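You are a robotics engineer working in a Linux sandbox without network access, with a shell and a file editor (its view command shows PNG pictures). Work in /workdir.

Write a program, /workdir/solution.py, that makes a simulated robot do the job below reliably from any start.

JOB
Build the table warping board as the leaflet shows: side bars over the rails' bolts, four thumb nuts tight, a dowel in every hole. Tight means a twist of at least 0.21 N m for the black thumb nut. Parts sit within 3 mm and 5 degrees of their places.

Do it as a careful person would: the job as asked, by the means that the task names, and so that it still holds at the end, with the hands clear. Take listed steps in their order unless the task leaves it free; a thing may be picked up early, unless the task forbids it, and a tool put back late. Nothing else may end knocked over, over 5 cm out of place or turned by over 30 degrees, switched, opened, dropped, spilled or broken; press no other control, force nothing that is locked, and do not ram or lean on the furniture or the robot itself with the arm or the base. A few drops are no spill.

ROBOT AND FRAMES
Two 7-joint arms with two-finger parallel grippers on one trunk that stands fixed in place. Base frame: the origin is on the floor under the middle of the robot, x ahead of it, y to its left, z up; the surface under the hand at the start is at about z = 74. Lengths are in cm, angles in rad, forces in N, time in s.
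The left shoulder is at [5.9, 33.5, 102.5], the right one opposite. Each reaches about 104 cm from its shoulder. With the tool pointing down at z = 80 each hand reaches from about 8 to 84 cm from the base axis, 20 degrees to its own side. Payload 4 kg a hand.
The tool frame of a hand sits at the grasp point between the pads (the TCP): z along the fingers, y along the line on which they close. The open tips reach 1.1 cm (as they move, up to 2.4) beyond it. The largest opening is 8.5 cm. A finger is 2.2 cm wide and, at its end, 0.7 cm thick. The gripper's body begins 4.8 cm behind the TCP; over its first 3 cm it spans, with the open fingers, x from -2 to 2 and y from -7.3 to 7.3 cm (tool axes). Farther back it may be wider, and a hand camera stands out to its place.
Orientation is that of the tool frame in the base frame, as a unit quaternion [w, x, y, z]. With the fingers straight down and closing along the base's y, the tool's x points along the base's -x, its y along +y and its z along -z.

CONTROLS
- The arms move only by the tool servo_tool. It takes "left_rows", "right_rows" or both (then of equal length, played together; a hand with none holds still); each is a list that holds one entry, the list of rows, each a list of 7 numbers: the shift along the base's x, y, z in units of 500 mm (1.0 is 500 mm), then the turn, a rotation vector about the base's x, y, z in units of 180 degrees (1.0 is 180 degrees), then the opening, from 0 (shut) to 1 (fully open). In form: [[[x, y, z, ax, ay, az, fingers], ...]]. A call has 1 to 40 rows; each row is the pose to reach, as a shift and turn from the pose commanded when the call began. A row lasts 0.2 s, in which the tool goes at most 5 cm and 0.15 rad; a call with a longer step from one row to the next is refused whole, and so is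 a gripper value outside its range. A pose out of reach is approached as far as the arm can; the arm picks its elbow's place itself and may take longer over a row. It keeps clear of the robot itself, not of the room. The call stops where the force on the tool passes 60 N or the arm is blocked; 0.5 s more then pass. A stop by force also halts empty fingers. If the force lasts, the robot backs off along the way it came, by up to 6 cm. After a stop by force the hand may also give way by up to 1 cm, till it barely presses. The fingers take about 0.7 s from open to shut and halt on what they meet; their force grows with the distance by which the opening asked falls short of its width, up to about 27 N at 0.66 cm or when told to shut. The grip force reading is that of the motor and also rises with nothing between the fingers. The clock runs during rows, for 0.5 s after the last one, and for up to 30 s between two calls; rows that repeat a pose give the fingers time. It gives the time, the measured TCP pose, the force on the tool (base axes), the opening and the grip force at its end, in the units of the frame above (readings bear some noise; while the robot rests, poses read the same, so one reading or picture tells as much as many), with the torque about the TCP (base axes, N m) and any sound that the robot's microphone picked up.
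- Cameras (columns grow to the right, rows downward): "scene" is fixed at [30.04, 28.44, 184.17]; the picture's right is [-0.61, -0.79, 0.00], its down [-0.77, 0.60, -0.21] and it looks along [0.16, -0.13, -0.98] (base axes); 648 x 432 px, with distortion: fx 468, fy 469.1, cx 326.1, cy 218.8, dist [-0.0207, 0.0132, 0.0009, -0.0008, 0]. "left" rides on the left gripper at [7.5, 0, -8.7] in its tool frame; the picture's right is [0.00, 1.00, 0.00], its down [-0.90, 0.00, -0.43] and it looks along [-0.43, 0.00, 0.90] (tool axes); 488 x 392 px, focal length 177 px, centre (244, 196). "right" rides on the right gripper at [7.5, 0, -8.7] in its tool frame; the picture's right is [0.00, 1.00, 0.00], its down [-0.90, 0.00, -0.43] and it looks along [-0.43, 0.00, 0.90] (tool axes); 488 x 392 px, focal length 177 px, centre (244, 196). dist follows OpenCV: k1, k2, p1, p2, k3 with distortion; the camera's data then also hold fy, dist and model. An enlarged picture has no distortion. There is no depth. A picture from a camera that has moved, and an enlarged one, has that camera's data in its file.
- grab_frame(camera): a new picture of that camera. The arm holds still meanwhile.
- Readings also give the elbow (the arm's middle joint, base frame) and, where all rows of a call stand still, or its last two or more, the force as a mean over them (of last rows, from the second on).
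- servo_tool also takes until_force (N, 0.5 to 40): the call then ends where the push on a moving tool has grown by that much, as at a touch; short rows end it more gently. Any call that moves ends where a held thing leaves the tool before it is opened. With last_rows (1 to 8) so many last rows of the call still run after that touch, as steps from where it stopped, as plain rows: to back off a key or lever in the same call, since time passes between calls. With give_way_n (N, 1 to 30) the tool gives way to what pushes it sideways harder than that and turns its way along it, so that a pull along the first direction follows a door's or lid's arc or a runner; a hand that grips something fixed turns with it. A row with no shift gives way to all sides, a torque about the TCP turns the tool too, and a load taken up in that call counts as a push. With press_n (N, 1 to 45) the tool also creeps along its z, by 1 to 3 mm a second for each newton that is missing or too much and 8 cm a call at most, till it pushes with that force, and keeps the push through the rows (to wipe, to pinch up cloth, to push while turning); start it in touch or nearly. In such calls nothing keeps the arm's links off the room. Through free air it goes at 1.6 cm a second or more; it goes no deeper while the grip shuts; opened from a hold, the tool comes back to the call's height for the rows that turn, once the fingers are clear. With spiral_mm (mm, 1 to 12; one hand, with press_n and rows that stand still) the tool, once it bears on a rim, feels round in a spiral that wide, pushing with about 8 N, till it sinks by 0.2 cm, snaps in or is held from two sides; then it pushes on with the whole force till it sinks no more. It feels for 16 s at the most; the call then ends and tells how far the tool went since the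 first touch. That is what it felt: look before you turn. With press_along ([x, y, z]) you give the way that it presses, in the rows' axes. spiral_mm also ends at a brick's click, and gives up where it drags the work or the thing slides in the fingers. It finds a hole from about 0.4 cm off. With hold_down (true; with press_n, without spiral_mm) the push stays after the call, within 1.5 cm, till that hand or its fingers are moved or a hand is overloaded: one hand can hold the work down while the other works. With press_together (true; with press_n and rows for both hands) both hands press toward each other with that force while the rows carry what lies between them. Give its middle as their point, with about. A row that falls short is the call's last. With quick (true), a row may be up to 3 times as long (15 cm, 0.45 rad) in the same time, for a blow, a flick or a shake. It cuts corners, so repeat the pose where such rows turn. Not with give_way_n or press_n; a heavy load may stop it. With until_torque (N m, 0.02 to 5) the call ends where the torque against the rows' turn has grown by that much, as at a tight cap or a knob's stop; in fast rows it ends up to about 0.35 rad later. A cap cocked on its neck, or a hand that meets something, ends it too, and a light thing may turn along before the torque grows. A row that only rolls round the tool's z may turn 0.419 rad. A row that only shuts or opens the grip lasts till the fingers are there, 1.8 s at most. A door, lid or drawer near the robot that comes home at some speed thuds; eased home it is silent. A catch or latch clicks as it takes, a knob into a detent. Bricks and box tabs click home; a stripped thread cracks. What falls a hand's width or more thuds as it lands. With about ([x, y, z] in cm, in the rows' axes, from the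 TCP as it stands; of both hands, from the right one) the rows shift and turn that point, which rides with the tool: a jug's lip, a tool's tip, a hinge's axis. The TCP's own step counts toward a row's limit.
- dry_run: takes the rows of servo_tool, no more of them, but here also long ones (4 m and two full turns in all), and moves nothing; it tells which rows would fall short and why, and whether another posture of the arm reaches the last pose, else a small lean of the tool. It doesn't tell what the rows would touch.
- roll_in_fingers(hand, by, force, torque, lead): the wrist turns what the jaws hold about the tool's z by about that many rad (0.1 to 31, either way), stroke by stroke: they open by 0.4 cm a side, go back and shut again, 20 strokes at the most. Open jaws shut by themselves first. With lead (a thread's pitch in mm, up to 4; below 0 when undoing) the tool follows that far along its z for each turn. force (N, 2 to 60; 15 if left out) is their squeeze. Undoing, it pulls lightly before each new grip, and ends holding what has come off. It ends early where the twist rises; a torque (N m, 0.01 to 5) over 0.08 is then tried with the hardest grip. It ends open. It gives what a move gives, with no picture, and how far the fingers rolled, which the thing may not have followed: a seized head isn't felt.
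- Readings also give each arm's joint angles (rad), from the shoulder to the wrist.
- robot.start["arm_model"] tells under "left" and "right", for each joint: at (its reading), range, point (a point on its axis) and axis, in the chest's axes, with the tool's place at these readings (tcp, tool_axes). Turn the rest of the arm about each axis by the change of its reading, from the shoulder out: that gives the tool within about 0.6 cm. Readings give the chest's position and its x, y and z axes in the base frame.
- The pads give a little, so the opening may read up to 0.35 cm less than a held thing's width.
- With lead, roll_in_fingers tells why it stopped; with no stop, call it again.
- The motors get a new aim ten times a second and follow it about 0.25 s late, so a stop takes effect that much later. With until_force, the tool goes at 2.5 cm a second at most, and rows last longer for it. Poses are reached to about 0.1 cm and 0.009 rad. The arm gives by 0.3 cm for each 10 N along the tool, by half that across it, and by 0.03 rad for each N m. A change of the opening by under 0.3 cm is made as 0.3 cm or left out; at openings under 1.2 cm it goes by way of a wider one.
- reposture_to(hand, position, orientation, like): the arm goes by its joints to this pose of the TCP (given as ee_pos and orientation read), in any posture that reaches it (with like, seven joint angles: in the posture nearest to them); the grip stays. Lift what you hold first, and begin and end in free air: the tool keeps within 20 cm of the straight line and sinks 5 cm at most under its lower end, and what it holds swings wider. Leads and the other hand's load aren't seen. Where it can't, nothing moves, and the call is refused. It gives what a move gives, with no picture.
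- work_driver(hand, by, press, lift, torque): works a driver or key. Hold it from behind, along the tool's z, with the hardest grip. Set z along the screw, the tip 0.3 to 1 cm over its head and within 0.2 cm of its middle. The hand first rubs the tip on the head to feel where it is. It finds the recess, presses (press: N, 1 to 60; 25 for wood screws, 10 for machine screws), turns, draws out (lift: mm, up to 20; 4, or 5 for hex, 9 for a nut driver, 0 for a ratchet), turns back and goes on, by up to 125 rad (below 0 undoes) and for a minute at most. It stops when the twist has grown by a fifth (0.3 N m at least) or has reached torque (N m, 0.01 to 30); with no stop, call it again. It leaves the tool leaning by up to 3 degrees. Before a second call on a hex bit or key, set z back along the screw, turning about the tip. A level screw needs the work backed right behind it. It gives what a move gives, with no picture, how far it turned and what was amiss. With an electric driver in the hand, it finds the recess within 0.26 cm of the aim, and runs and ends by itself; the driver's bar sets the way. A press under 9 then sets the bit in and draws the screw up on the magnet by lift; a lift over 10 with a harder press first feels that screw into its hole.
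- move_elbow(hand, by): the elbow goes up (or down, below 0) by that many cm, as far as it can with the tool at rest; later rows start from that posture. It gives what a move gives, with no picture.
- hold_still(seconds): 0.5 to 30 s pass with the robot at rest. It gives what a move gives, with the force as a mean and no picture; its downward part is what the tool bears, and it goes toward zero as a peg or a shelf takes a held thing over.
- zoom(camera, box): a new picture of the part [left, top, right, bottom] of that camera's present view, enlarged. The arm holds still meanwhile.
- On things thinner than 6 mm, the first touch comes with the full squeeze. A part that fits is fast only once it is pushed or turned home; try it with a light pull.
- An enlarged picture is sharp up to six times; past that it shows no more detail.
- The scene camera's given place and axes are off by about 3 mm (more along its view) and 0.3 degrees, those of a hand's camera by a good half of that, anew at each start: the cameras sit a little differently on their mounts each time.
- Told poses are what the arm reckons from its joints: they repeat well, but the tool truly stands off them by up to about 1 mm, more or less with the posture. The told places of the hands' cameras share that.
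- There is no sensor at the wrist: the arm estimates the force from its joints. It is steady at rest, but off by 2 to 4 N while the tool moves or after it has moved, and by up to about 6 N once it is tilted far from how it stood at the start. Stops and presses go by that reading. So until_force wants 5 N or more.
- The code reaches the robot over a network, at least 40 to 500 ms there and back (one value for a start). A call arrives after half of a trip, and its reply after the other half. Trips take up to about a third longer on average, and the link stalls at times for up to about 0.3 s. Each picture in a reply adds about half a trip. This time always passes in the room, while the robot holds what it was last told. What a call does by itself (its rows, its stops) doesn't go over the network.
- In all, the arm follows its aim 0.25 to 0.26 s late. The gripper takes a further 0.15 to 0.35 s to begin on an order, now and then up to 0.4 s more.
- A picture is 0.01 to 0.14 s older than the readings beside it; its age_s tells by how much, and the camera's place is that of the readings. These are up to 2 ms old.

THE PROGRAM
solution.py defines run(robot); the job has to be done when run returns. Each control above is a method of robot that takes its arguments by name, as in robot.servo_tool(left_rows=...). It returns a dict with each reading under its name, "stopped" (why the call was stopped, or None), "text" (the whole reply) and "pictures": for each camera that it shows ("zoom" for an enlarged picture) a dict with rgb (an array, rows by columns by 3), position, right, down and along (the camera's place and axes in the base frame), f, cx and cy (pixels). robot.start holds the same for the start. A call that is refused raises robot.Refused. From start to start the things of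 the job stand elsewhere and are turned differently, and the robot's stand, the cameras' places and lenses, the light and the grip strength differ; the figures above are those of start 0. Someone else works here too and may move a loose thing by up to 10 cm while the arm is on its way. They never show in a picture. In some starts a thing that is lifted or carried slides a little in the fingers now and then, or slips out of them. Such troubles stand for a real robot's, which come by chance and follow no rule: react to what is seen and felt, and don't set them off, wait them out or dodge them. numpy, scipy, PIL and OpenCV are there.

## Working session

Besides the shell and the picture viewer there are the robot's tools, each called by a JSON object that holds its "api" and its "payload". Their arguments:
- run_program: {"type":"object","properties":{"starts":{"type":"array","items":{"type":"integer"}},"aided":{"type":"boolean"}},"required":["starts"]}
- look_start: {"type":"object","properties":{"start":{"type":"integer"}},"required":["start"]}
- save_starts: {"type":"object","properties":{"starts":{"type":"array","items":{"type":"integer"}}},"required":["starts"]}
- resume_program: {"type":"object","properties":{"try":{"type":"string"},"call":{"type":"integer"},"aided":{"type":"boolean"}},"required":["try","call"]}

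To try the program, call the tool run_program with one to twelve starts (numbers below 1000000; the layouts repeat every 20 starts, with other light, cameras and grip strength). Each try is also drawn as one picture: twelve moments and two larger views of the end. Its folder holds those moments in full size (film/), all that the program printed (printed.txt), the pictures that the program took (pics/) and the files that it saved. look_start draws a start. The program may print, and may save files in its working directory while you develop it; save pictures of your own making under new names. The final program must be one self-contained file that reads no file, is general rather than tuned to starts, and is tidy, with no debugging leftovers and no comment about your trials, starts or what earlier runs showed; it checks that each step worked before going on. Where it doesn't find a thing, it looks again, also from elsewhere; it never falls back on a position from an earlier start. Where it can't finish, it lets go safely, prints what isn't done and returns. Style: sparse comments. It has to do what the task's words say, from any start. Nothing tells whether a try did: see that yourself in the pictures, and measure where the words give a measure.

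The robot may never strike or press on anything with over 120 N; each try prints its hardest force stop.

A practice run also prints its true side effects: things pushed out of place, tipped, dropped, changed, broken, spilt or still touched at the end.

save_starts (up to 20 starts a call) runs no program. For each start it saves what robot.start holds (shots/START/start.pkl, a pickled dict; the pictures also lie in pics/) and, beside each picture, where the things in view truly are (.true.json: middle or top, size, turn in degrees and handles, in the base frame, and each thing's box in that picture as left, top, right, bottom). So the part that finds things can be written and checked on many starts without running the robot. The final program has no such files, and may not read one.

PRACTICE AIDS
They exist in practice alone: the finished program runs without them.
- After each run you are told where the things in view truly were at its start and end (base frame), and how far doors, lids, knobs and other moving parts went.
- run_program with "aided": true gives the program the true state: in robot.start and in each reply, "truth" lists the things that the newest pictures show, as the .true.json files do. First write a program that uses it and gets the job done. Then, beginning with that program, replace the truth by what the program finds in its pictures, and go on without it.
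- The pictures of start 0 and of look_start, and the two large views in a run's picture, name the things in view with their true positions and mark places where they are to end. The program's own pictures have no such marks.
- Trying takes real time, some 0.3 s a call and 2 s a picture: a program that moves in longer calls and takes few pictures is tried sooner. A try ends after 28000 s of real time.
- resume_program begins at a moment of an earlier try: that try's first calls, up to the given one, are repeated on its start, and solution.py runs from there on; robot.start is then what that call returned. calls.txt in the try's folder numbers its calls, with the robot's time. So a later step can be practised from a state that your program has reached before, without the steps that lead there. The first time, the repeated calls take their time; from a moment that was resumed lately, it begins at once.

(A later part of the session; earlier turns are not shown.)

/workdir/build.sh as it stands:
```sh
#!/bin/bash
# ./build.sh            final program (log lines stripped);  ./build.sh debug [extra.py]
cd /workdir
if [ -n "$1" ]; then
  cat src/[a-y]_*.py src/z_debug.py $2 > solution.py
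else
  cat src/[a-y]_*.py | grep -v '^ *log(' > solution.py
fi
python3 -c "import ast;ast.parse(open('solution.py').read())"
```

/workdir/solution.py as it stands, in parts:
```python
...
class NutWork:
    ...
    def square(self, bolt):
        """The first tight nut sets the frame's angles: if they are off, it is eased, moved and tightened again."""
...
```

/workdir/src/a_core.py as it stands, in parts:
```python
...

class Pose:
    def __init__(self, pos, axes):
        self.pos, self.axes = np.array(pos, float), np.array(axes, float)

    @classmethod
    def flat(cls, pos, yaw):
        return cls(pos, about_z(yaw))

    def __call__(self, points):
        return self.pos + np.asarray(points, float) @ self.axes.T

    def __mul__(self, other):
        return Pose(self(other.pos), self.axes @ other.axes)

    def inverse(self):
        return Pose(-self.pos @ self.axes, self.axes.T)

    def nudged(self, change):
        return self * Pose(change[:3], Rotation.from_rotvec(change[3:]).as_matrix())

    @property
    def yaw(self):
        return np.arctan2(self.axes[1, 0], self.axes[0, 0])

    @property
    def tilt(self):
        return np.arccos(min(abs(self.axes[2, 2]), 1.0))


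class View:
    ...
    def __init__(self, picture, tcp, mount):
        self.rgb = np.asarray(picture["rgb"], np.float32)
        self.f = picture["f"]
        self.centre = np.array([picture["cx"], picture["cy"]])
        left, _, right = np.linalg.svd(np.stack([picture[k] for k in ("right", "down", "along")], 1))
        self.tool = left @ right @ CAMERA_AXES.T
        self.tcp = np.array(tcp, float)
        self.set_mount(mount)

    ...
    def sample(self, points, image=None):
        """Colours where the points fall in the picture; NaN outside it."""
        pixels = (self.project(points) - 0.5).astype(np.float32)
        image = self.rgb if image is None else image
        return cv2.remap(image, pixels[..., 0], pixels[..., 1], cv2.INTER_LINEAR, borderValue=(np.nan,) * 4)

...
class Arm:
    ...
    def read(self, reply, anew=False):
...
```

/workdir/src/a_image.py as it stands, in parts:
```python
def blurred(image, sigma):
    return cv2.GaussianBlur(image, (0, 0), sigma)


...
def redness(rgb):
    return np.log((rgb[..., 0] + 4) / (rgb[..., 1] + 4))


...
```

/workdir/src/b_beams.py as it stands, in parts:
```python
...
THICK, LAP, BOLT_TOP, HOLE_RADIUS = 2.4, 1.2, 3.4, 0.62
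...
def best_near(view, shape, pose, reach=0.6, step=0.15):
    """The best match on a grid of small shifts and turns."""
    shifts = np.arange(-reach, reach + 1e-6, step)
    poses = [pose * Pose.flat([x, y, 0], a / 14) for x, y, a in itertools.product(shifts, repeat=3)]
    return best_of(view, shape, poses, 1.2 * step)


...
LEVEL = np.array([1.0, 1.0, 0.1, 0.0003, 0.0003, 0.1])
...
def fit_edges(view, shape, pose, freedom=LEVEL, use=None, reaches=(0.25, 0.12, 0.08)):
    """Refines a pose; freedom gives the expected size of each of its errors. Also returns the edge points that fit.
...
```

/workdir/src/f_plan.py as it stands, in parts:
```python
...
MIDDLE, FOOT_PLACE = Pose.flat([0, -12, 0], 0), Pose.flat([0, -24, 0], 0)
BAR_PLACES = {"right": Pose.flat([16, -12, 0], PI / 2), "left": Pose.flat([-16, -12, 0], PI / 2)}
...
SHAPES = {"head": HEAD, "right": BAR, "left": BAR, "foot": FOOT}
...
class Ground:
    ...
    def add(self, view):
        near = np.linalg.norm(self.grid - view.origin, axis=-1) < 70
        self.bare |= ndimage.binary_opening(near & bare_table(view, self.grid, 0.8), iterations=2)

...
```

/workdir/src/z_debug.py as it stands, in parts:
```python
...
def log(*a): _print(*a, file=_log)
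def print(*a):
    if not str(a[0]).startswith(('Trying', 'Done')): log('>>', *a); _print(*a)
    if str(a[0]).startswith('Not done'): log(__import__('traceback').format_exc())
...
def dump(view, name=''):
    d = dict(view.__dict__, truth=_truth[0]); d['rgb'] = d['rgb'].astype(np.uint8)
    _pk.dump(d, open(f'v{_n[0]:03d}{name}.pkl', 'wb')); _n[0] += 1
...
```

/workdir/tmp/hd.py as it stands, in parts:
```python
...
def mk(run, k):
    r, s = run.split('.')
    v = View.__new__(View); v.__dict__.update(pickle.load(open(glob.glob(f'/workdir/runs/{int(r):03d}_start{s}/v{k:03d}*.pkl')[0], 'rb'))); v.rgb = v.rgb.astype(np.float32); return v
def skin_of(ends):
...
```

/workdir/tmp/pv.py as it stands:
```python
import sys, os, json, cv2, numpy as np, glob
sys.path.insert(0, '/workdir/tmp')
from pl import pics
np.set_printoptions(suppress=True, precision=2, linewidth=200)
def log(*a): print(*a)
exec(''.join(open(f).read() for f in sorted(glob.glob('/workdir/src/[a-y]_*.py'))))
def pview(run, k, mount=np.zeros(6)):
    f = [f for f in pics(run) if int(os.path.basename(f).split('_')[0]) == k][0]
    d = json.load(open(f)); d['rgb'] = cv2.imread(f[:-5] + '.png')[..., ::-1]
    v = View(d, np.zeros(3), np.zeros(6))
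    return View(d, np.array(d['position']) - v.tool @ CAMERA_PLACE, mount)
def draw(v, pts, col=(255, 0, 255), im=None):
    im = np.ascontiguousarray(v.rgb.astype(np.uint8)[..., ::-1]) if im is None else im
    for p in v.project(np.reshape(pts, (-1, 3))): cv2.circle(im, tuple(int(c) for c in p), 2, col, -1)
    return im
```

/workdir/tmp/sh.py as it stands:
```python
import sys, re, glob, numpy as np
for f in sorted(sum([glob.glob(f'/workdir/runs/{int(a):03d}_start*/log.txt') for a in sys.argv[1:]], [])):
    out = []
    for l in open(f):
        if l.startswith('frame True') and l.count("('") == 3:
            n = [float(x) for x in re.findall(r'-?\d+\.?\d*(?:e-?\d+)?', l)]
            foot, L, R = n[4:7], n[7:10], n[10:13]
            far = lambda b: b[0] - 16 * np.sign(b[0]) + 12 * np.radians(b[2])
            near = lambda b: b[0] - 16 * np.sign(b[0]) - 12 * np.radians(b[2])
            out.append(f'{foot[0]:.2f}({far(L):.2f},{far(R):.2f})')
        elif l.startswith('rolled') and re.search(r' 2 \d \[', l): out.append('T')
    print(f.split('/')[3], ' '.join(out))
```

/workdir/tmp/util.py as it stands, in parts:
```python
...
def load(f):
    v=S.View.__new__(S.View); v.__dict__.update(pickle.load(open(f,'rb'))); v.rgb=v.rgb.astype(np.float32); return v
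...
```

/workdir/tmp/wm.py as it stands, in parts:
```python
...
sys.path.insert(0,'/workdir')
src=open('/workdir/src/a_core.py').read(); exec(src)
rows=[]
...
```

```bash
cd /workdir/tmp && cat > ff3.py <<'EOF'
from hd import *
seen = set()
for f in sorted(glob.glob('/workdir/runs/0[234]*/log.txt'))[::-1]:
    r, s = re.search(r'(\d+)_start(\d+)', f).groups()
    if s in seen: continue
    v = None; last = None
    for l in open(f):
        if l.startswith('  view'): v = int(l.split()[1])
        if l.startswith('frame True') and l.count("('") == 3: last = v, [float(x) for x in re.findall(r'-?\d+\.?\d*(?:e-?\d+)?', l)][:4]; break
    if not last: continue
    seen.add(s)
    try: vw = mk(f'{r}.{s}', last[0])
    except Exception: continue
    head = Pose.flat(last[1][:3], np.radians(last[1][3])); im = blurred(vw.rgb, 1.5); out = []
    for pts in ([[x, 1.2, THICK] for x in range(-12, 2)], [[x, -22.8, THICK] for x in range(-12, 12)], [[17.2, -y, THICK] for y in range(3, 22)], [[x, -8, 0] for x in range(-8, 8)]):
        c = np.median(vw.sample(head(pts)[None], im)[0], 0)
        out.append(f'{c[0]:4.0f} {redness(c):5.2f} {np.log((c[1] + 4) / (c[2] + 4)):.2f} |')
    print(s.rjust(4), *out)
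EOF
python3 ff3.py
```

```text
 305  213  0.36 0.46 |  169  0.42 0.50 |  180  0.43 0.48 |   88 -0.21 0.16 |
 302  151  0.44 0.58 |  146  0.45 0.62 |  143  0.46 0.53 |   63 -0.17 0.25 |
 231  255  0.26 0.46 |  237  0.41 0.61 |  235  0.42 0.56 |  123 -0.18 0.26 |
 227  205  0.33 0.42 |  156  0.40 0.55 |  176  0.40 0.53 |   88 -0.23 0.15 |
 119  161  0.42 0.47 |  151  0.44 0.56 |  160  0.46 0.51 |   67 -0.19 0.16 |
 114  229  0.36 0.41 |  192  0.43 0.53 |  208  0.45 0.49 |  100 -0.16 0.16 |
 107  193  0.42 0.57 |  178  0.43 0.60 |  188  0.45 0.57 |   84 -0.19 0.19 |
 103  207  0.40 0.49 |  160  0.46 0.57 |  171  0.48 0.53 |   86 -0.16 0.20 |
   5  183  0.47 0.53 |  168  0.53 0.61 |  181  0.55 0.59 |   77 -0.09 0.23 |
   2  196  0.36 0.51 |  169  0.40 0.58 |  181  0.43 0.56 |   80 -0.21 0.20 |
  13  184  0.38 0.52 |  143  0.43 0.57 |  161  0.46 0.56 |   74 -0.19 0.21 |
   1  214  0.37 0.47 |  186  0.43 0.59 |  204  0.44 0.53 |   92 -0.19 0.18 |
   9  237  0.41 0.52 |  206  0.43 0.56 |  211  0.47 0.50 |  101 -0.17 0.17 |
   6  194  0.35 0.50 |  204  0.33 0.52 |  211  0.35 0.47 |   90 -0.25 0.14 |
   3  186  0.41 0.55 |  148  0.47 0.63 |  161  0.49 0.61 |   78 -0.14 0.25 |
  18  196  0.41 0.51 |  179  0.44 0.57 |  186  0.45 0.51 |   84 -0.18 0.17 |
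  10  207  0.38 0.48 |  160  0.44 0.54 |  180  0.44 0.51 |   85 -0.18 0.19 |
  19  184  0.41 0.50 |  169  0.41 0.54 |  179  0.43 0.49 |   81 -0.20 0.14 |
   7  144  0.44 0.50 |  128  0.50 0.62 |  172  0.52 0.62 |   57 -0.16 0.22 |
   4  150  0.48 0.55 |  154  0.48 0.59 |  163  0.50 0.58 |   67 -0.16 0.19 |
  17  191  0.42 0.56 |  191  0.42 0.61 |  198  0.43 0.55 |   85 -0.20 0.20 |
   0  184  0.36 0.40 |  153  0.41 0.50 |  170  0.41 0.48 |   75 -0.22 0.13 |
   8  197  0.41 0.53 |  181  0.43 0.57 |  184  0.45 0.52 |   87 -0.19 0.17 |
  16  249  0.38 0.47 |  192  0.45 0.54 |  214  0.47 0.53 |  105 -0.16 0.19 |
  14  131  0.42 0.52 |  162  0.40 0.53 |  161  0.43 0.50 |   62 -0.23 0.14 |
  15  182  0.43 0.57 |  153  0.47 0.59 |  160  0.48 0.58 |   76 -0.16 0.25 |
  12  174  0.40 0.47 |  143  0.47 0.55 |  168  0.47 0.54 |   70 -0.18 0.18 |
  11  196  0.42 0.53 |  161  0.47 0.59 |  166  0.48 0.57 |   79 -0.16 0.23 |
```

```bash
cd /workdir && python3 - <<'EOF'
p='src/a_core.py'; s=open(p).read()
s=s.replace('''class Pose:
    def __init__''','''def unclipped(rgb):
    """Restores the red of brightly lit wood where the picture cuts it off."""
    red, green, blue = np.moveaxis(np.asarray(rgb, np.float32), -1, 0)
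    lost = np.maximum(green * ((green + 4) / (blue + 4)) ** 0.75 - red, 0)
    return np.dstack([red + np.clip((red - 246) / 6, 0, 1) * lost, green, blue])


class Pose:
    def __init__''',1)
s=s.replace('self.rgb = np.asarray(picture["rgb"], np.float32)','self.rgb = unclipped(picture["rgb"])')
open(p,'w').write(s)
p='src/z_debug.py'; s=open(p).read()
s=s.replace("d['rgb'] = d['rgb'].astype(np.uint8)","d['rgb'] = np.minimum(d['rgb'], 255).astype(np.uint8)")
open(p,'w').write(s)
p='tmp/hd.py'; s=open(p).read()
s=s.replace("v.rgb = v.rgb.astype(np.float32)","v.rgb = unclipped(v.rgb)")
open(p,'w').write(s)
EOF
cat tmp/pv.py | head -20; cd tmp; cat > ff.py <<'EOF'
from hd import *
for k, gain in ((67, 1), (68, 1), (68, 1.15), (68, 1.3)):
    v = mk('41.231', k); v.rgb = unclipped(np.minimum(v.rgb * gain, 255))
    head = Pose.flat([55.51, 19.83, 74], np.radians(-90.26))
    beams = dict(head=head, foot=head * FOOT_PLACE, **{n: head * p for n, p in BAR_PLACES.items()})
    for name, pose in beams.items():
        shape = SHAPES[name]
        pose = best_near(v, shape, pose)
        p, inl = fit_edges(v, shape, pose, LEVEL, shape.uppermost)
        print(k, gain, name, p.pos, inl[(shape.groups == -1) & shape.uppermost].mean().round(2), np.array([inl[shape.groups == j].mean() for j in range(len(shape.holes))]))
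EOF
python3 ff.py
```

```text
import sys, os, json, cv2, numpy as np, glob
sys.path.insert(0, '/workdir/tmp')
from pl import pics
np.set_printoptions(suppress=True, precision=2, linewidth=200)
def log(*a): print(*a)
exec(''.join(open(f).read() for f in sorted(glob.glob('/workdir/src/[a-y]_*.py'))))
def pview(run, k, mount=np.zeros(6)):
    f = [f for f in pics(run) if int(os.path.basename(f).split('_')[0]) == k][0]
    d = json.load(open(f)); d['rgb'] = cv2.imread(f[:-5] + '.png')[..., ::-1]
    v = View(d, np.zeros(3), np.zeros(6))
    return View(d, np.array(d['position']) - v.tool @ CAMERA_PLACE, mount)
def draw(v, pts, col=(255, 0, 255), im=None):
    im = np.ascontiguousarray(v.rgb.astype(np.uint8)[..., ::-1]) if im is None else im
    for p in v.project(np.reshape(pts, (-1, 3))): cv2.circle(im, tuple(int(c) for c in p), 2, col, -1)
    return im
67 1 head [55.49 19.81 74.1 ] 1.0 [1. 1. 1.]
67 1 foot [31.54 19.94 74.01] 1.0 [1.]
67 1 right [43.37  3.84 74.04] 0.9 [1. 1. 1. 1.]
67 1 left [43.65 35.96 74.  ] 0.95 [1. 1. 1. 1.]
68 1 head [55.48 19.85 74.04] 1.0 [1. 1. 1.]
68 1 foot [31.49 19.96 73.96] 1.0 [1.]
68 1 right [43.35  3.86 74.  ] 0.9 [1. 1. 1. 1.]
68 1 left [43.62 35.99 73.99] 0.96 [1. 1. 1. 1.]
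68 1.15 head [55.49 19.85 74.03] 1.0 [1. 1. 1.]
68 1.15 foot [31.51 19.97 74.  ] 1.0 [1.]
68 1.15 right [43.35  3.86 74.01] 0.9 [1. 1. 1. 1.]
68 1.15 left [43.62 35.98 74.01] 0.96 [1. 1. 1. 1.]
68 1.3 head [55.51 19.87 73.93] 0.93 [1. 1. 1.]
68 1.3 foot [31.51 19.97 74.  ] 1.0 [1.]
68 1.3 right [43.35  3.86 74.01] 0.9 [1. 1. 1. 1.]
68 1.3 left [43.62 35.98 74.02] 0.97 [1. 1. 1. 1.]
```

{"api": "save_starts", "payload": {"starts": [400,401,402,403,404,405,406,407,408,409,410,411,412,413,414,415,416,417,418,419]}}

```text
shots/400: start.pkl, pics/000_scene.true.json, pics/000_right.true.json, pics/000_left.true.json
shots/401: start.pkl, pics/000_scene.true.json, pics/000_right.true.json, pics/000_left.true.json
shots/402: start.pkl, pics/000_scene.true.json, pics/000_right.true.json, pics/000_left.true.json
shots/403: start.pkl, pics/000_scene.true.json, pics/000_right.true.json, pics/000_left.true.json
shots/404: start.pkl, pics/000_scene.true.json, pics/000_right.true.json, pics/000_left.true.json
shots/405: start.pkl, pics/000_scene.true.json, pics/000_right.true.json, pics/000_left.true.json
shots/406: start.pkl, pics/000_scene.true.json, pics/000_right.true.json, pics/000_left.true.json
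shots/407: start.pkl, pics/000_scene.true.json, pics/000_right.true.json, pics/000_left.true.json
shots/408: start.pkl, pics/000_scene.true.json, pics/000_right.true.json, pics/000_left.true.json
shots/409: start.pkl, pics/000_scene.true.json, pics/000_right.true.json, pics/000_left.true.json
shots/410: start.pkl, pics/000_scene.true.json, pics/000_right.true.json, pics/000_left.true.json
shots/411: start.pkl, pics/000_scene.true.json, pics/000_right.true.json, pics/000_left.true.json
shots/412: start.pkl, pics/000_scene.true.json, pics/000_right.true.json, pics/000_left.true.json
shots/413: start.pkl, pics/000_scene.true.json, pics/000_right.true.json, pics/000_left.true.json
shots/414: start.pkl, pics/000_scene.true.json, pics/000_right.true.json, pics/000_left.true.json
shots/415: start.pkl, pics/000_scene.true.json, pics/000_right.true.json, pics/000_left.true.json
shots/416: start.pkl, pics/000_scene.true.json, pics/000_right.true.json, pics/000_left.true.json
shots/417: start.pkl, pics/000_scene.true.json, pics/000_right.true.json, pics/000_left.true.json
shots/418: start.pkl, pics/000_scene.true.json, pics/000_right.true.json, pics/000_left.true.json
shots/419: start.pkl, pics/000_scene.true.json, pics/000_right.true.json, pics/000_left.true.json
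```

```bash
cd /workdir && cat > tmp/ex.py <<'EOF'
import glob, pickle, numpy as np, cv2, sys
rows = []
for f in sorted(glob.glob('/workdir/shots/*/start.pkl'), key=lambda f: int(f.split('/')[3])):
    st = pickle.load(open(f, 'rb')); n = int(f.split('/')[3])
    for side in ('left', 'right'):
        p = st['pictures'][side]; rgb = p['rgb'].astype(np.float32); im = cv2.GaussianBlur(rgb, (0, 0), 1.5)
        g = np.log((im[..., 1] + 4) ** 2 / ((im[..., 0] + 4) * (im[..., 2] + 4)))
        m = cv2.erode(((g > 0.28) & (im[..., 1] > im[..., 0])).astype(np.uint8), np.ones((7, 7))) > 0
        c = np.median(im[m], 0); grey = rgb.mean(-1)
        noise = 1.48 * np.median(np.abs((grey - cv2.GaussianBlur(grey, (0, 0), 1.5))[m]))
        gr = lambda s: np.hypot(*np.gradient(cv2.GaussianBlur(grey, (0, 0), s)))
        sharp = np.percentile(gr(0.3), 99.5) / np.percentile(gr(2.0), 99.5)
        rows.append((n, side == 'left', c[1], np.log(c[0] / c[1]), np.log(c[1] / c[2]), noise, noise / c[1] * 100, sharp, p['f'], np.percentile(im[m][:, 1], 5) / np.percentile(im[m][:, 1], 95)))
R = np.array(rows); np.set_printoptions(suppress=True, precision=2, linewidth=200)
names = 'G red G/B noise rel sharp f shade'.split()
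print(len(R) // 2, 'starts')
for k, name in enumerate(names):
    o = np.argsort(R[:, k + 2]); t = lambda i: f"{int(R[i, 0])}{'RL'[int(R[i, 1])]}:{R[i, k + 2]:.2f}"
    print(name.ljust(6), ' '.join(map(t, o[:5])), '| med %.2f |' % np.median(R[:, k + 2]), ' '.join(map(t, o[-5:])))
EOF
python3 tmp/ex.py
```

```text
40 starts
G      5L:76.72 7L:84.48 4L:92.94 12L:92.95 405L:93.96 | med 123.20 | 7R:166.67 6R:174.46 401R:176.81 1R:184.98 414R:219.38
red    6L:-0.29 412L:-0.27 409L:-0.27 417R:-0.26 6R:-0.25 | med -0.20 | 3R:-0.15 3L:-0.15 5R:-0.14 7R:-0.10 5L:-0.10
G/B    409R:0.11 412L:0.12 6R:0.12 6L:0.12 402R:0.13 | med 0.18 | 5L:0.25 15L:0.26 3R:0.26 3L:0.27 414L:0.28
noise  412R:0.61 7L:0.68 411L:0.69 412L:0.69 12R:0.70 | med 1.12 | 407R:1.96 2L:2.00 0L:2.03 0R:2.12 405R:2.13
rel    12R:0.48 17R:0.49 404R:0.49 16R:0.51 16L:0.54 | med 0.83 | 0R:1.72 11L:1.72 5L:1.76 408L:1.79 0L:1.95
sharp  400L:1.79 1R:1.84 403L:1.89 404L:1.91 407L:1.91 | med 2.68 | 405R:3.54 14L:3.58 408R:3.62 415L:3.63 407R:3.68
f      0L:177.30 0R:177.30 1L:177.30 1R:177.30 2L:177.30 | med 177.30 | 417R:177.30 418L:177.30 418R:177.30 419L:177.30 419R:177.30
shade  409L:0.25 7R:0.28 4L:0.32 0R:0.33 14L:0.35 | med 0.50 | 3R:0.71 416L:0.73 414R:0.74 16L:0.76 16R:0.76
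```

{"api": "save_starts", "payload": {"starts": [420,421,422,423,424,425,426,427,428,429,430,431,432,433,434,435,436,437,438,439]}}

```text
shots/420: start.pkl, pics/000_scene.true.json, pics/000_right.true.json, pics/000_left.true.json
shots/421: start.pkl, pics/000_scene.true.json, pics/000_right.true.json, pics/000_left.true.json
shots/422: start.pkl, pics/000_scene.true.json, pics/000_right.true.json, pics/000_left.true.json
shots/423: start.pkl, pics/000_scene.true.json, pics/000_right.true.json, pics/000_left.true.json
shots/424: start.pkl, pics/000_scene.true.json, pics/000_right.true.json, pics/000_left.true.json
shots/425: start.pkl, pics/000_scene.true.json, pics/000_right.true.json, pics/000_left.true.json
shots/426: start.pkl, pics/000_scene.true.json, pics/000_right.true.json, pics/000_left.true.json
shots/427: start.pkl, pics/000_scene.true.json, pics/000_right.true.json, pics/000_left.true.json
shots/428: start.pkl, pics/000_scene.true.json, pics/000_right.true.json, pics/000_left.true.json
shots/429: start.pkl, pics/000_scene.true.json, pics/000_right.true.json, pics/000_left.true.json
shots/430: start.pkl, pics/000_scene.true.json, pics/000_right.true.json, pics/000_left.true.json
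shots/431: start.pkl, pics/000_scene.true.json, pics/000_right.true.json, pics/000_left.true.json
shots/432: start.pkl, pics/000_scene.true.json, pics/000_right.true.json, pics/000_left.true.json
shots/433: start.pkl, pics/000_scene.true.json, pics/000_right.true.json, pics/000_left.true.json
shots/434: start.pkl, pics/000_scene.true.json, pics/000_right.true.json, pics/000_left.true.json
shots/435: start.pkl, pics/000_scene.true.json, pics/000_right.true.json, pics/000_left.true.json
shots/436: start.pkl, pics/000_scene.true.json, pics/000_right.true.json, pics/000_left.true.json
shots/437: start.pkl, pics/000_scene.true.json, pics/000_right.true.json, pics/000_left.true.json
shots/438: start.pkl, pics/000_scene.true.json, pics/000_right.true.json, pics/000_left.true.json
shots/439: start.pkl, pics/000_scene.true.json, pics/000_right.true.json, pics/000_left.true.json
```

{"api": "save_starts", "payload": {"starts": [440,441,442,443,444,445,446,447,448,449,450,451,452,453,454,455,456,457,458,459]}}

```text
shots/440: start.pkl, pics/000_scene.true.json, pics/000_right.true.json, pics/000_left.true.json
shots/441: start.pkl, pics/000_scene.true.json, pics/000_right.true.json, pics/000_left.true.json
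shots/442: start.pkl, pics/000_scene.true.json, pics/000_right.true.json, pics/000_left.true.json
shots/443: start.pkl, pics/000_scene.true.json, pics/000_right.true.json, pics/000_left.true.json
shots/444: start.pkl, pics/000_scene.true.json, pics/000_right.true.json, pics/000_left.true.json
shots/445: start.pkl, pics/000_scene.true.json, pics/000_right.true.json, pics/000_left.true.json
shots/446: start.pkl, pics/000_scene.true.json, pics/000_right.true.json, pics/000_left.true.json
shots/447: start.pkl, pics/000_scene.true.json, pics/000_right.true.json, pics/000_left.true.json
shots/448: start.pkl, pics/000_scene.true.json, pics/000_right.true.json, pics/000_left.true.json
shots/449: start.pkl, pics/000_scene.true.json, pics/000_right.true.json, pics/000_left.true.json
shots/450: start.pkl, pics/000_scene.true.json, pics/000_right.true.json, pics/000_left.true.json
shots/451: start.pkl, pics/000_scene.true.json, pics/000_right.true.json, pics/000_left.true.json
shots/452: start.pkl, pics/000_scene.true.json, pics/000_right.true.json, pics/000_left.true.json
shots/453: start.pkl, pics/000_scene.true.json, pics/000_right.true.json, pics/000_left.true.json
shots/454: start.pkl, pics/000_scene.true.json, pics/000_right.true.json, pics/000_left.true.json
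shots/455: start.pkl, pics/000_scene.true.json, pics/000_right.true.json, pics/000_left.true.json
shots/456: start.pkl, pics/000_scene.true.json, pics/000_right.true.json, pics/000_left.true.json
shots/457: start.pkl, pics/000_scene.true.json, pics/000_right.true.json, pics/000_left.true.json
shots/458: start.pkl, pics/000_scene.true.json, pics/000_right.true.json, pics/000_left.true.json
shots/459: start.pkl, pics/000_scene.true.json, pics/000_right.true.json, pics/000_left.true.json
```

{"api": "save_starts", "payload": {"starts": [460,461,462,463,464,465,466,467,468,469,470,471,472,473,474,475,476,477,478,479]}}

```text
shots/460: start.pkl, pics/000_scene.true.json, pics/000_right.true.json, pics/000_left.true.json
shots/461: start.pkl, pics/000_scene.true.json, pics/000_right.true.json, pics/000_left.true.json
shots/462: start.pkl, pics/000_scene.true.json, pics/000_right.true.json, pics/000_left.true.json
shots/463: start.pkl, pics/000_scene.true.json, pics/000_right.true.json, pics/000_left.true.json
shots/464: start.pkl, pics/000_scene.true.json, pics/000_right.true.json, pics/000_left.true.json
shots/465: start.pkl, pics/000_scene.true.json, pics/000_right.true.json, pics/000_left.true.json
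shots/466: start.pkl, pics/000_scene.true.json, pics/000_right.true.json, pics/000_left.true.json
shots/467: start.pkl, pics/000_scene.true.json, pics/000_right.true.json, pics/000_left.true.json
shots/468: start.pkl, pics/000_scene.true.json, pics/000_right.true.json, pics/000_left.true.json
shots/469: start.pkl, pics/000_scene.true.json, pics/000_right.true.json, pics/000_left.true.json
shots/470: start.pkl, pics/000_scene.true.json, pics/000_right.true.json, pics/000_left.true.json
shots/471: start.pkl, pics/000_scene.true.json, pics/000_right.true.json, pics/000_left.true.json
shots/472: start.pkl, pics/000_scene.true.json, pics/000_right.true.json, pics/000_left.true.json
shots/473: start.pkl, pics/000_scene.true.json, pics/000_right.true.json, pics/000_left.true.json
shots/474: start.pkl, pics/000_scene.true.json, pics/000_right.true.json, pics/000_left.true.json
shots/475: start.pkl, pics/000_scene.true.json, pics/000_right.true.json, pics/000_left.true.json
shots/476: start.pkl, pics/000_scene.true.json, pics/000_right.true.json, pics/000_left.true.json
shots/477: start.pkl, pics/000_scene.true.json, pics/000_right.true.json, pics/000_left.true.json
shots/478: start.pkl, pics/000_scene.true.json, pics/000_right.true.json, pics/000_left.true.json
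shots/479: start.pkl, pics/000_scene.true.json, pics/000_right.true.json, pics/000_left.true.json
```

{"api": "save_starts", "payload": {"starts": [480,481,482,483,484,485,486,487,488,489,490,491,492,493,494,495,496,497,498,499]}}

```text
shots/480: start.pkl, pics/000_scene.true.json, pics/000_right.true.json, pics/000_left.true.json
shots/481: start.pkl, pics/000_scene.true.json, pics/000_right.true.json, pics/000_left.true.json
shots/482: start.pkl, pics/000_scene.true.json, pics/000_right.true.json, pics/000_left.true.json
shots/483: start.pkl, pics/000_scene.true.json, pics/000_right.true.json, pics/000_left.true.json
shots/484: start.pkl, pics/000_scene.true.json, pics/000_right.true.json, pics/000_left.true.json
shots/485: start.pkl, pics/000_scene.true.json, pics/000_right.true.json, pics/000_left.true.json
shots/486: start.pkl, pics/000_scene.true.json, pics/000_right.true.json, pics/000_left.true.json
shots/487: start.pkl, pics/000_scene.true.json, pics/000_right.true.json, pics/000_left.true.json
shots/488: start.pkl, pics/000_scene.true.json, pics/000_right.true.json, pics/000_left.true.json
shots/489: start.pkl, pics/000_scene.true.json, pics/000_right.true.json, pics/000_left.true.json
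shots/490: start.pkl, pics/000_scene.true.json, pics/000_right.true.json, pics/000_left.true.json
shots/491: start.pkl, pics/000_scene.true.json, pics/000_right.true.json, pics/000_left.true.json
shots/492: start.pkl, pics/000_scene.true.json, pics/000_right.true.json, pics/000_left.true.json
shots/493: start.pkl, pics/000_scene.true.json, pics/000_right.true.json, pics/000_left.true.json
shots/494: start.pkl, pics/000_scene.true.json, pics/000_right.true.json, pics/000_left.true.json
shots/495: start.pkl, pics/000_scene.true.json, pics/000_right.true.json, pics/000_left.true.json
shots/496: start.pkl, pics/000_scene.true.json, pics/000_right.true.json, pics/000_left.true.json
shots/497: start.pkl, pics/000_scene.true.json, pics/000_right.true.json, pics/000_left.true.json
shots/498: start.pkl, pics/000_scene.true.json, pics/000_right.true.json, pics/000_left.true.json
shots/499: start.pkl, pics/000_scene.true.json, pics/000_right.true.json, pics/000_left.true.json
```

{"api": "save_starts", "payload": {"starts": [500,501,502,503,504,505,506,507,508,509,510,511,512,513,514,515,516,517,518,519]}}

```text
shots/500: start.pkl, pics/000_scene.true.json, pics/000_right.true.json, pics/000_left.true.json
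shots/501: start.pkl, pics/000_scene.true.json, pics/000_right.true.json, pics/000_left.true.json
shots/502: start.pkl, pics/000_scene.true.json, pics/000_right.true.json, pics/000_left.true.json
shots/503: start.pkl, pics/000_scene.true.json, pics/000_right.true.json, pics/000_left.true.json
shots/504: start.pkl, pics/000_scene.true.json, pics/000_right.true.json, pics/000_left.true.json
shots/505: start.pkl, pics/000_scene.true.json, pics/000_right.true.json, pics/000_left.true.json
shots/506: start.pkl, pics/000_scene.true.json, pics/000_right.true.json, pics/000_left.true.json
shots/507: start.pkl, pics/000_scene.true.json, pics/000_right.true.json, pics/000_left.true.json
shots/508: start.pkl, pics/000_scene.true.json, pics/000_right.true.json, pics/000_left.true.json
shots/509: start.pkl, pics/000_scene.true.json, pics/000_right.true.json, pics/000_left.true.json
shots/510: start.pkl, pics/000_scene.true.json, pics/000_right.true.json, pics/000_left.true.json
shots/511: start.pkl, pics/000_scene.true.json, pics/000_right.true.json, pics/000_left.true.json
shots/512: start.pkl, pics/000_scene.true.json, pics/000_right.true.json, pics/000_left.true.json
shots/513: start.pkl, pics/000_scene.true.json, pics/000_right.true.json, pics/000_left.true.json
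shots/514: start.pkl, pics/000_scene.true.json, pics/000_right.true.json, pics/000_left.true.json
shots/515: start.pkl, pics/000_scene.true.json, pics/000_right.true.json, pics/000_left.true.json
shots/516: start.pkl, pics/000_scene.true.json, pics/000_right.true.json, pics/000_left.true.json
shots/517: start.pkl, pics/000_scene.true.json, pics/000_right.true.json, pics/000_left.true.json
shots/518: start.pkl, pics/000_scene.true.json, pics/000_right.true.json, pics/000_left.true.json
shots/519: start.pkl, pics/000_scene.true.json, pics/000_right.true.json, pics/000_left.true.json
```

{"api": "save_starts", "payload": {"starts": [520,521,522,523,524,525,526,527,528,529,530,531,532,533,534,535,536,537,538,539]}}

```text
shots/520: start.pkl, pics/000_scene.true.json, pics/000_right.true.json, pics/000_left.true.json
shots/521: start.pkl, pics/000_scene.true.json, pics/000_right.true.json, pics/000_left.true.json
shots/522: start.pkl, pics/000_scene.true.json, pics/000_right.true.json, pics/000_left.true.json
shots/523: start.pkl, pics/000_scene.true.json, pics/000_right.true.json, pics/000_left.true.json
shots/524: start.pkl, pics/000_scene.true.json, pics/000_right.true.json, pics/000_left.true.json
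shots/525: start.pkl, pics/000_scene.true.json, pics/000_right.true.json, pics/000_left.true.json
shots/526: start.pkl, pics/000_scene.true.json, pics/000_right.true.json, pics/000_left.true.json
shots/527: start.pkl, pics/000_scene.true.json, pics/000_right.true.json, pics/000_left.true.json
shots/528: start.pkl, pics/000_scene.true.json, pics/000_right.true.json, pics/000_left.true.json
shots/529: start.pkl, pics/000_scene.true.json, pics/000_right.true.json, pics/000_left.true.json
shots/530: start.pkl, pics/000_scene.true.json, pics/000_right.true.json, pics/000_left.true.json
shots/531: start.pkl, pics/000_scene.true.json, pics/000_right.true.json, pics/000_left.true.json
shots/532: start.pkl, pics/000_scene.true.json, pics/000_right.true.json, pics/000_left.true.json
shots/533: start.pkl, pics/000_scene.true.json, pics/000_right.true.json, pics/000_left.true.json
shots/534: start.pkl, pics/000_scene.true.json, pics/000_right.true.json, pics/000_left.true.json
shots/535: start.pkl, pics/000_scene.true.json, pics/000_right.true.json, pics/000_left.true.json
shots/536: start.pkl, pics/000_scene.true.json, pics/000_right.true.json, pics/000_left.true.json
shots/537: start.pkl, pics/000_scene.true.json, pics/000_right.true.json, pics/000_left.true.json
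shots/538: start.pkl, pics/000_scene.true.json, pics/000_right.true.json, pics/000_left.true.json
shots/539: start.pkl, pics/000_scene.true.json, pics/000_right.true.json, pics/000_left.true.json
```

```bash
cd /workdir && python3 tmp/ex.py; df -h /workdir | tail -1
```

```text
160 starts
G      5L:76.72 450L:77.93 516L:78.23 473L:79.47 444L:80.67 | med 126.40 | 506R:188.81 443R:198.85 498R:199.98 438R:213.23 414R:219.38
red    493L:-0.29 6L:-0.29 503R:-0.29 507R:-0.28 449L:-0.28 | med -0.20 | 458R:-0.11 441L:-0.11 7R:-0.10 5L:-0.10 520L:-0.06
G/B    491L:0.08 494R:0.09 537R:0.10 537L:0.10 511R:0.10 | med 0.18 | 516L:0.28 539L:0.28 510L:0.28 414L:0.28 520L:0.28
noise  490L:0.56 474L:0.57 495L:0.59 435L:0.59 412R:0.61 | med 1.11 | 512L:2.11 0R:2.12 405R:2.13 468L:2.14 455R:2.14
rel    438R:0.35 452R:0.42 498R:0.42 511R:0.43 483R:0.44 | med 0.84 | 0L:1.95 535L:2.07 532L:2.09 533L:2.15 442L:2.17
sharp  457L:1.77 400L:1.79 499L:1.80 461L:1.81 480L:1.84 | med 2.59 | 408R:3.62 415L:3.63 503R:3.66 407R:3.68 442R:3.75
f      0L:177.30 0R:177.30 1L:177.30 1R:177.30 2L:177.30 | med 177.30 | 537R:177.30 538L:177.30 538R:177.30 539L:177.30 539R:177.30
shade  409L:0.25 453L:0.26 450R:0.26 473R:0.27 7R:0.28 | med 0.54 | 16R:0.76 537R:0.78 524R:0.78 478R:0.78 428R:0.82
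/dev/vda        252G   15G   67G  18% /
```

```bash
cd /workdir
./build.sh d && cp -r src bak/src_042 && python3 -m pyflakes solution.py 2>/dev/null | head
```

```text
(no output)
```

{"api": "run_program", "payload": {"starts": [520,493,414,457], "aided": true}}

```text
start 520: the program ran to its end; ended at 1925 s after 656 calls; force stops 0; side effects: none; picture: runs/049_start520/film.png
truly, at the start (base frame, cm): head rail middle [59.4, 15.5, 75.7], turned -90.0 degrees; foot rail middle [48.0, 40.4, 76.3], turned -3.0 degrees; side bar middle [48.3, 47.4, 75.8], turned -93.0 degrees; side bar middle [48.7, 54.4, 75.8], turned -93.0 degrees; birch dowel middle [49.5, -10.7, 80.3], turned -90.0 degrees; birch dowel middle [49.5, -15.2, 80.3], turned -90.0 degrees; birch dowel middle [49.5, -19.7, 80.3], turned -90.0 degrees; birch dowel middle [49.5, -24.2, 80.3], turned -90.0 degrees; birch dowel middle [54.0, -10.7, 80.3], turned -90.0 degrees; birch dowel middle [54.0, -15.2, 80.3], turned -90.0 degrees; birch dowel middle [54.0, -19.7, 80.3], turned -90.0 degrees; birch dowel middle [54.0, -24.2, 80.3], turned -90.0 degrees; birch dowel middle [58.5, -10.7, 80.3], turned -90.0 degrees; birch dowel middle [58.5, -15.2, 80.3], turned -90.0 degrees; birch dowel middle [58.5, -19.7, 80.3], turned -90.0 degrees; birch dowel middle [58.5, -24.2, 80.3], turned -90.0 degrees
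truly, at the end (base frame, cm): head rail middle [59.3, 15.2, 75.7], turned -91.0 degrees; foot rail middle [35.4, 15.6, 75.7], turned -91.0 degrees; side bar middle [47.0, -0.6, 75.2], turned -91.0 degrees; side bar middle [47.7, 31.5, 75.2], turned -91.0 degrees; birch dowel middle [59.3, 15.2, 80.1], turned -63.0 degrees; birch dowel middle [35.3, 7.6, 80.1], turned -38.0 degrees; birch dowel middle [49.8, 31.4, 80.1], turned -41.0 degrees; birch dowel middle [40.4, -0.5, 80.1], turned -58.0 degrees; birch dowel middle [59.4, 20.2, 80.1], turned -68.0 degrees; birch dowel middle [41.1, 31.6, 80.1], turned -48.0 degrees; birch dowel middle [54.2, 31.3, 80.1], turned -44.0 degrees; birch dowel middle [49.2, -0.6, 80.1], turned -63.0 degrees; birch dowel middle [59.5, 25.2, 80.1], turned -59.0 degrees; birch dowel middle [45.4, 31.5, 80.1], turned -50.0 degrees; birch dowel middle [44.8, -0.6, 80.1], turned -64.0 degrees; birch dowel middle [53.6, -0.7, 80.1], turned -65.0 degrees

start 493: the program ran to its end; ended at 1974 s after 672 calls; force stops 0; side effects: none; picture: runs/049_start493/film.png
truly, at the start (base frame, cm): head rail middle [50.5, 11.8, 75.7], turned -91.0 degrees; foot rail middle [45.0, 42.8, 76.3], turned -4.0 degrees; side bar middle [45.6, 49.8, 75.8], turned -94.0 degrees; side bar middle [46.1, 56.7, 75.8], turned -94.0 degrees; birch dowel middle [39.5, -10.7, 80.3], turned -90.0 degrees; birch dowel middle [39.5, -15.2, 80.3], turned -90.0 degrees; birch dowel middle [39.5, -19.7, 80.3], turned -90.0 degrees; birch dowel middle [39.5, -24.2, 80.3], turned -90.0 degrees; birch dowel middle [44.0, -10.7, 80.3], turned -90.0 degrees; birch dowel middle [44.0, -15.2, 80.3], turned -90.0 degrees; birch dowel middle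 [44.0, -19.7, 80.3], turned -90.0 degrees; birch dowel middle [44.0, -24.2, 80.3], turned -90.0 degrees; birch dowel middle [48.5, -10.7, 80.3], turned -90.0 degrees; birch dowel middle [48.5, -15.2, 80.3], turned -90.0 degrees; birch dowel middle [48.5, -19.7, 80.3], turned -90.0 degrees; birch dowel middle [48.5, -24.2, 80.3], turned -90.0 degrees
truly, at the end (base frame, cm): head rail middle [50.4, 14.6, 75.7], turned -91.0 degrees; foot rail middle [26.5, 14.8, 75.7], turned -91.0 degrees; side bar middle [38.2, -1.3, 75.2], turned -90.0 degrees; side bar middle [38.6, 30.7, 75.2], turned -90.0 degrees; birch dowel middle [50.4, 14.5, 80.1], turned -77.0 degrees; birch dowel middle [26.3, 6.8, 80.1], turned -56.0 degrees; birch dowel middle [40.8, 30.7, 80.1], turned -37.0 degrees; birch dowel middle [40.4, -1.4, 80.1], turned -60.0 degrees; birch dowel middle [50.4, 19.6, 80.1], turned -57.0 degrees; birch dowel middle [32.0, 30.8, 80.1], turned -44.0 degrees; birch dowel middle [44.8, -1.4, 80.1], turned -69.0 degrees; birch dowel middle [36.0, -1.3, 80.1], turned -56.0 degrees; birch dowel middle [50.5, 24.6, 80.1], turned -55.0 degrees; birch dowel middle [36.4, 30.7, 80.1], turned -46.0 degrees; birch dowel middle [45.2, 30.7, 80.1], turned -43.0 degrees; birch dowel middle [31.6, -1.3, 80.1], turned -51.0 degrees

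start 414: the program ran to its end; ended at 2253 s after 939 calls; force stops 0; side effects: none; picture: runs/049_start414/film.png
truly, at the start (base frame, cm): head rail middle [54.8, 25.5, 75.7], turned -87.0 degrees; foot rail middle [44.7, 50.0, 76.3], turned 179.0 degrees; side bar middle [42.5, 58.4, 75.8], turned -87.0 degrees; side bar middle [42.2, 65.4, 75.8], turned -87.0 degrees; birch dowel middle [44.5, -0.7, 80.3], turned -90.0 degrees; birch dowel middle [44.5, -5.2, 80.3], turned -90.0 degrees; birch dowel middle [44.5, -9.7, 80.3], turned -90.0 degrees; birch dowel middle [44.5, -14.2, 80.3], turned -90.0 degrees; birch dowel middle [49.0, -0.7, 80.3], turned -90.0 degrees; birch dowel middle [49.0, -5.2, 80.3], turned -90.0 degrees; birch dowel middle [49.0, -9.7, 80.3], turned -90.0 degrees; birch dowel middle [49.0, -14.2, 80.3], turned -90.0 degrees; birch dowel middle [53.5, -0.7, 80.3], turned -90.0 degrees; birch dowel middle [53.5, -5.2, 80.3], turned -90.0 degrees; birch dowel middle [53.5, -9.7, 80.3], turned -90.0 degrees; birch dowel middle [53.5, -14.2, 80.3], turned -90.0 degrees
truly, at the end (base frame, cm): head rail middle [54.6, 25.1, 75.7], turned -87.0 degrees; foot rail middle [30.7, 24.0, 75.7], turned -87.0 degrees; side bar middle [43.5, 8.6, 75.2], turned -88.0 degrees; side bar middle [41.9, 40.6, 75.2], turned -87.0 degrees; birch dowel middle [54.6, 25.2, 80.1], turned -169.0 degrees; birch dowel middle [31.1, 16.0, 80.1], turned -63.0 degrees; birch dowel middle [44.1, 40.7, 80.1], turned -76.0 degrees; birch dowel middle [36.8, 8.3, 80.1], turned -63.0 degrees; birch dowel middle [54.3, 30.1, 80.1], turned -56.0 degrees; birch dowel middle [35.3, 40.3, 80.1], turned -35.0 degrees; birch dowel middle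 [48.5, 40.9, 80.1], turned -34.0 degrees; birch dowel middle [45.6, 8.6, 80.1], turned -68.0 degrees; birch dowel middle [54.1, 35.1, 80.1], turned -52.0 degrees; birch dowel middle [39.7, 40.5, 80.1], turned -39.0 degrees; birch dowel middle [41.2, 8.4, 80.1], turned -67.0 degrees; birch dowel middle [50.0, 8.8, 80.1], turned -68.0 degrees

start 457: the program ran to its end; ended at 2097 s after 691 calls; force stops 0; side effects: none; picture: runs/049_start457/film.png
truly, at the start (base frame, cm): head rail middle [54.6, 21.9, 75.7], turned -89.0 degrees; foot rail middle [43.0, 46.7, 76.3], turned -2.0 degrees; side bar middle [43.3, 53.7, 75.8], turned -92.0 degrees; side bar middle [43.6, 60.7, 75.8], turned -92.0 degrees; birch dowel middle [45.6, -7.2, 80.3], turned -82.0 degrees; birch dowel middle [46.3, -11.6, 80.3], turned -82.0 degrees; birch dowel middle [46.9, -16.1, 80.3], turned -82.0 degrees; birch dowel middle [47.6, -20.5, 80.3], turned -82.0 degrees; birch dowel middle [50.1, -6.5, 80.3], turned -82.0 degrees; birch dowel middle [50.7, -11.0, 80.3], turned -82.0 degrees; birch dowel middle [51.4, -15.4, 80.3], turned -82.0 degrees; birch dowel middle [52.0, -19.9, 80.3], turned -82.0 degrees; birch dowel middle [54.5, -5.9, 80.3], turned -82.0 degrees; birch dowel middle [55.2, -10.3, 80.3], turned -82.0 degrees; birch dowel middle [55.8, -14.8, 80.3], turned -82.0 degrees; birch dowel middle [56.5, -19.2, 80.3], turned -82.0 degrees
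truly, at the end (base frame, cm): head rail middle [54.7, 21.7, 75.7], turned -91.0 degrees; foot rail middle [30.8, 22.1, 75.7], turned -91.0 degrees; side bar middle [42.5, 5.9, 75.2], turned -91.0 degrees; side bar middle [42.9, 37.9, 75.2], turned -91.0 degrees; birch dowel middle [54.7, 21.7, 80.1], turned -50.0 degrees; birch dowel middle [30.7, 14.1, 80.1], turned -47.0 degrees; birch dowel middle [40.7, 37.9, 80.1], turned -25.0 degrees; birch dowel middle [44.7, 5.8, 80.1], turned -54.0 degrees; birch dowel middle [54.7, 26.7, 80.1], turned -47.0 degrees; birch dowel middle [45.1, 37.8, 80.1], turned -31.0 degrees; birch dowel middle [36.3, 37.9, 80.1], turned -26.0 degrees; birch dowel middle [40.3, 5.9, 80.1], turned -50.0 degrees; birch dowel middle [54.8, 31.7, 80.1], turned -45.0 degrees; birch dowel middle [49.5, 37.8, 80.1], turned -34.0 degrees; birch dowel middle [49.1, 5.7, 80.1], turned -59.0 degrees; birch dowel middle [35.9, 6.0, 80.1], turned -45.0 degrees
```

```bash
cd /workdir; ls runs/049_start520 | grep -v "^v[0-9]\|^state"; for s in 520 493 414 457; do echo "== $s"; ./ev 049_start$s; grep "^shear" runs/049_start$s/log.txt | tr '\n' ' '; echo; grep "^dowel down" runs/049_start$s/log.txt | awk '{printf "%.1f ", $3}'; echo; done; python3 tmp/sh.py 49; cat tmp/stats.py
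```

```text
calls.txt
film
film.png
log.txt
pics
printed.txt
solution.py
== 520
4 relay;
shear 0.03 
0.0 0.1 0.0 0.0 0.1 0.2 -0.1 0.0 0.0 0.1 0.1 0.0 
== 493
spiral -0.027746394166356936;4 relay;
shear 0.03 
0.0 0.0 0.1 -0.1 -0.1 0.0 -0.0 -0.0 0.0 -0.1 -0.0 -0.2 
== 414
4 relay;!the dowel cannot be made out in the fingers;to stand;set down 0.08813835121823388;!the load is not in the fingers;to lie;set down -0.030012131078095194;to stand;unwound;!the load is not in the fingers;to stand;set down -0.008745214547829505;
shear 0.14 shear -0.19 shear -0.08 
0.1 0.1 0.1 0.3 0.2 0.2 0.0 -0.0 0.1 0.1 0.0 0.1 
== 457
relay;unwound;3 relay;unwound;
shear 0.19 shear -0.19 shear -0.08 
0.1 0.0 0.0 0.1 0.1 0.0 0.1 0.2 0.0 -0.1 0.0 -0.0 
049_start414 0.08(0.06,0.11) 0.08(0.06,0.10) T 0.06(0.15,0.06) T -0.13(-0.19,-0.06) T -0.03(-0.07,0.06) -0.01(-0.07,0.06) T -0.07(-0.07,-0.14) T -0.07(-0.07,-0.13) T
049_start457 0.04(0.07,0.08) 0.04(0.08,0.07) T 0.10(0.20,0.08) T -0.15(-0.19,-0.08) T -0.17(-0.08,-0.12) -0.19(-0.10,-0.13) T -0.11(-0.09,-0.16) T -0.10(-0.08,-0.04) T
049_start493 -0.04(0.00,-0.07) -0.02(0.02,-0.06) T -0.05(0.04,-0.14) -0.04(0.04,-0.12) T 0.02(0.06,-0.05) T 0.02(0.05,-0.02) T
049_start520 -0.04(-0.03,-0.03) -0.04(-0.04,-0.04) T -0.06(0.03,-0.13) -0.05(0.05,-0.12) T -0.02(0.03,-0.01) T -0.02(0.04,-0.06) T
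import glob, re, sys, numpy as np, collections
lo = int(sys.argv[1]); hi = int(sys.argv[2]) if len(sys.argv) > 2 else 999
S = collections.defaultdict(list)
def nums(s): return [float(x) for x in re.findall(r'-?\d+\.?\d*(?:e-?\d+)?', s)]
for f in sorted(glob.glob('/workdir/runs/*/log.txt')):
    r, s = re.search(r'(\d+)_start(\d+)', f).groups()
    if not lo <= int(r) <= hi: continue
    v = None
    for l in open(f):
        if l.startswith('  view'): v = l.split()[1]
        if l.startswith('  '): continue
        n = nums(l); tag = f'{int(r)}.{s}:{v}'
        if l.startswith('shows'): S['shows>.5'].append((n[0], tag))
        elif l.startswith('held'): S['held>.5'].append((n[0], tag))
        elif l.startswith('follow'): S['follow>.65'].append((n[-1], tag))
        elif l.startswith('nut 2'): S['nut2>.68/.58'].append((n[-1], tag))
        elif l.startswith('nut 3'): S['nut3>.5'].append((n[-1], tag))
        elif l.startswith('bolt'): S['bolt>.5'].append((n[-1], tag))
        elif l.startswith('in hand') and l.count('[') == 2: S['nut in hand>.6'].append((n[4], tag))
        elif l.startswith('in hand'): S['dowel in hand>.45'].append((n[6], tag))
        elif l.startswith('hole'): S['hole>.4'].append((n[-1], tag))
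        elif l.startswith('stands'): S['stands side>.6'].append((n[6], tag)); S['stands top>.35'].append((n[8], tag))
        elif l.startswith('lies'): S['lies>.35'].append((n[6], tag))
        elif l.startswith('in rack') and len(n) >= 9: S['rack top'].append((n[8], tag))
for k, v in S.items():
    v.sort(); x = np.array([a for a, _ in v])
    print(k, len(v), 'pct', np.percentile(x, [2, 5, 15, 50]).round(2), ' '.join(f'{a:.2f}@{t}' for a, t in v[:int(sys.argv[3]) if len(sys.argv) > 3 else 7]))
```

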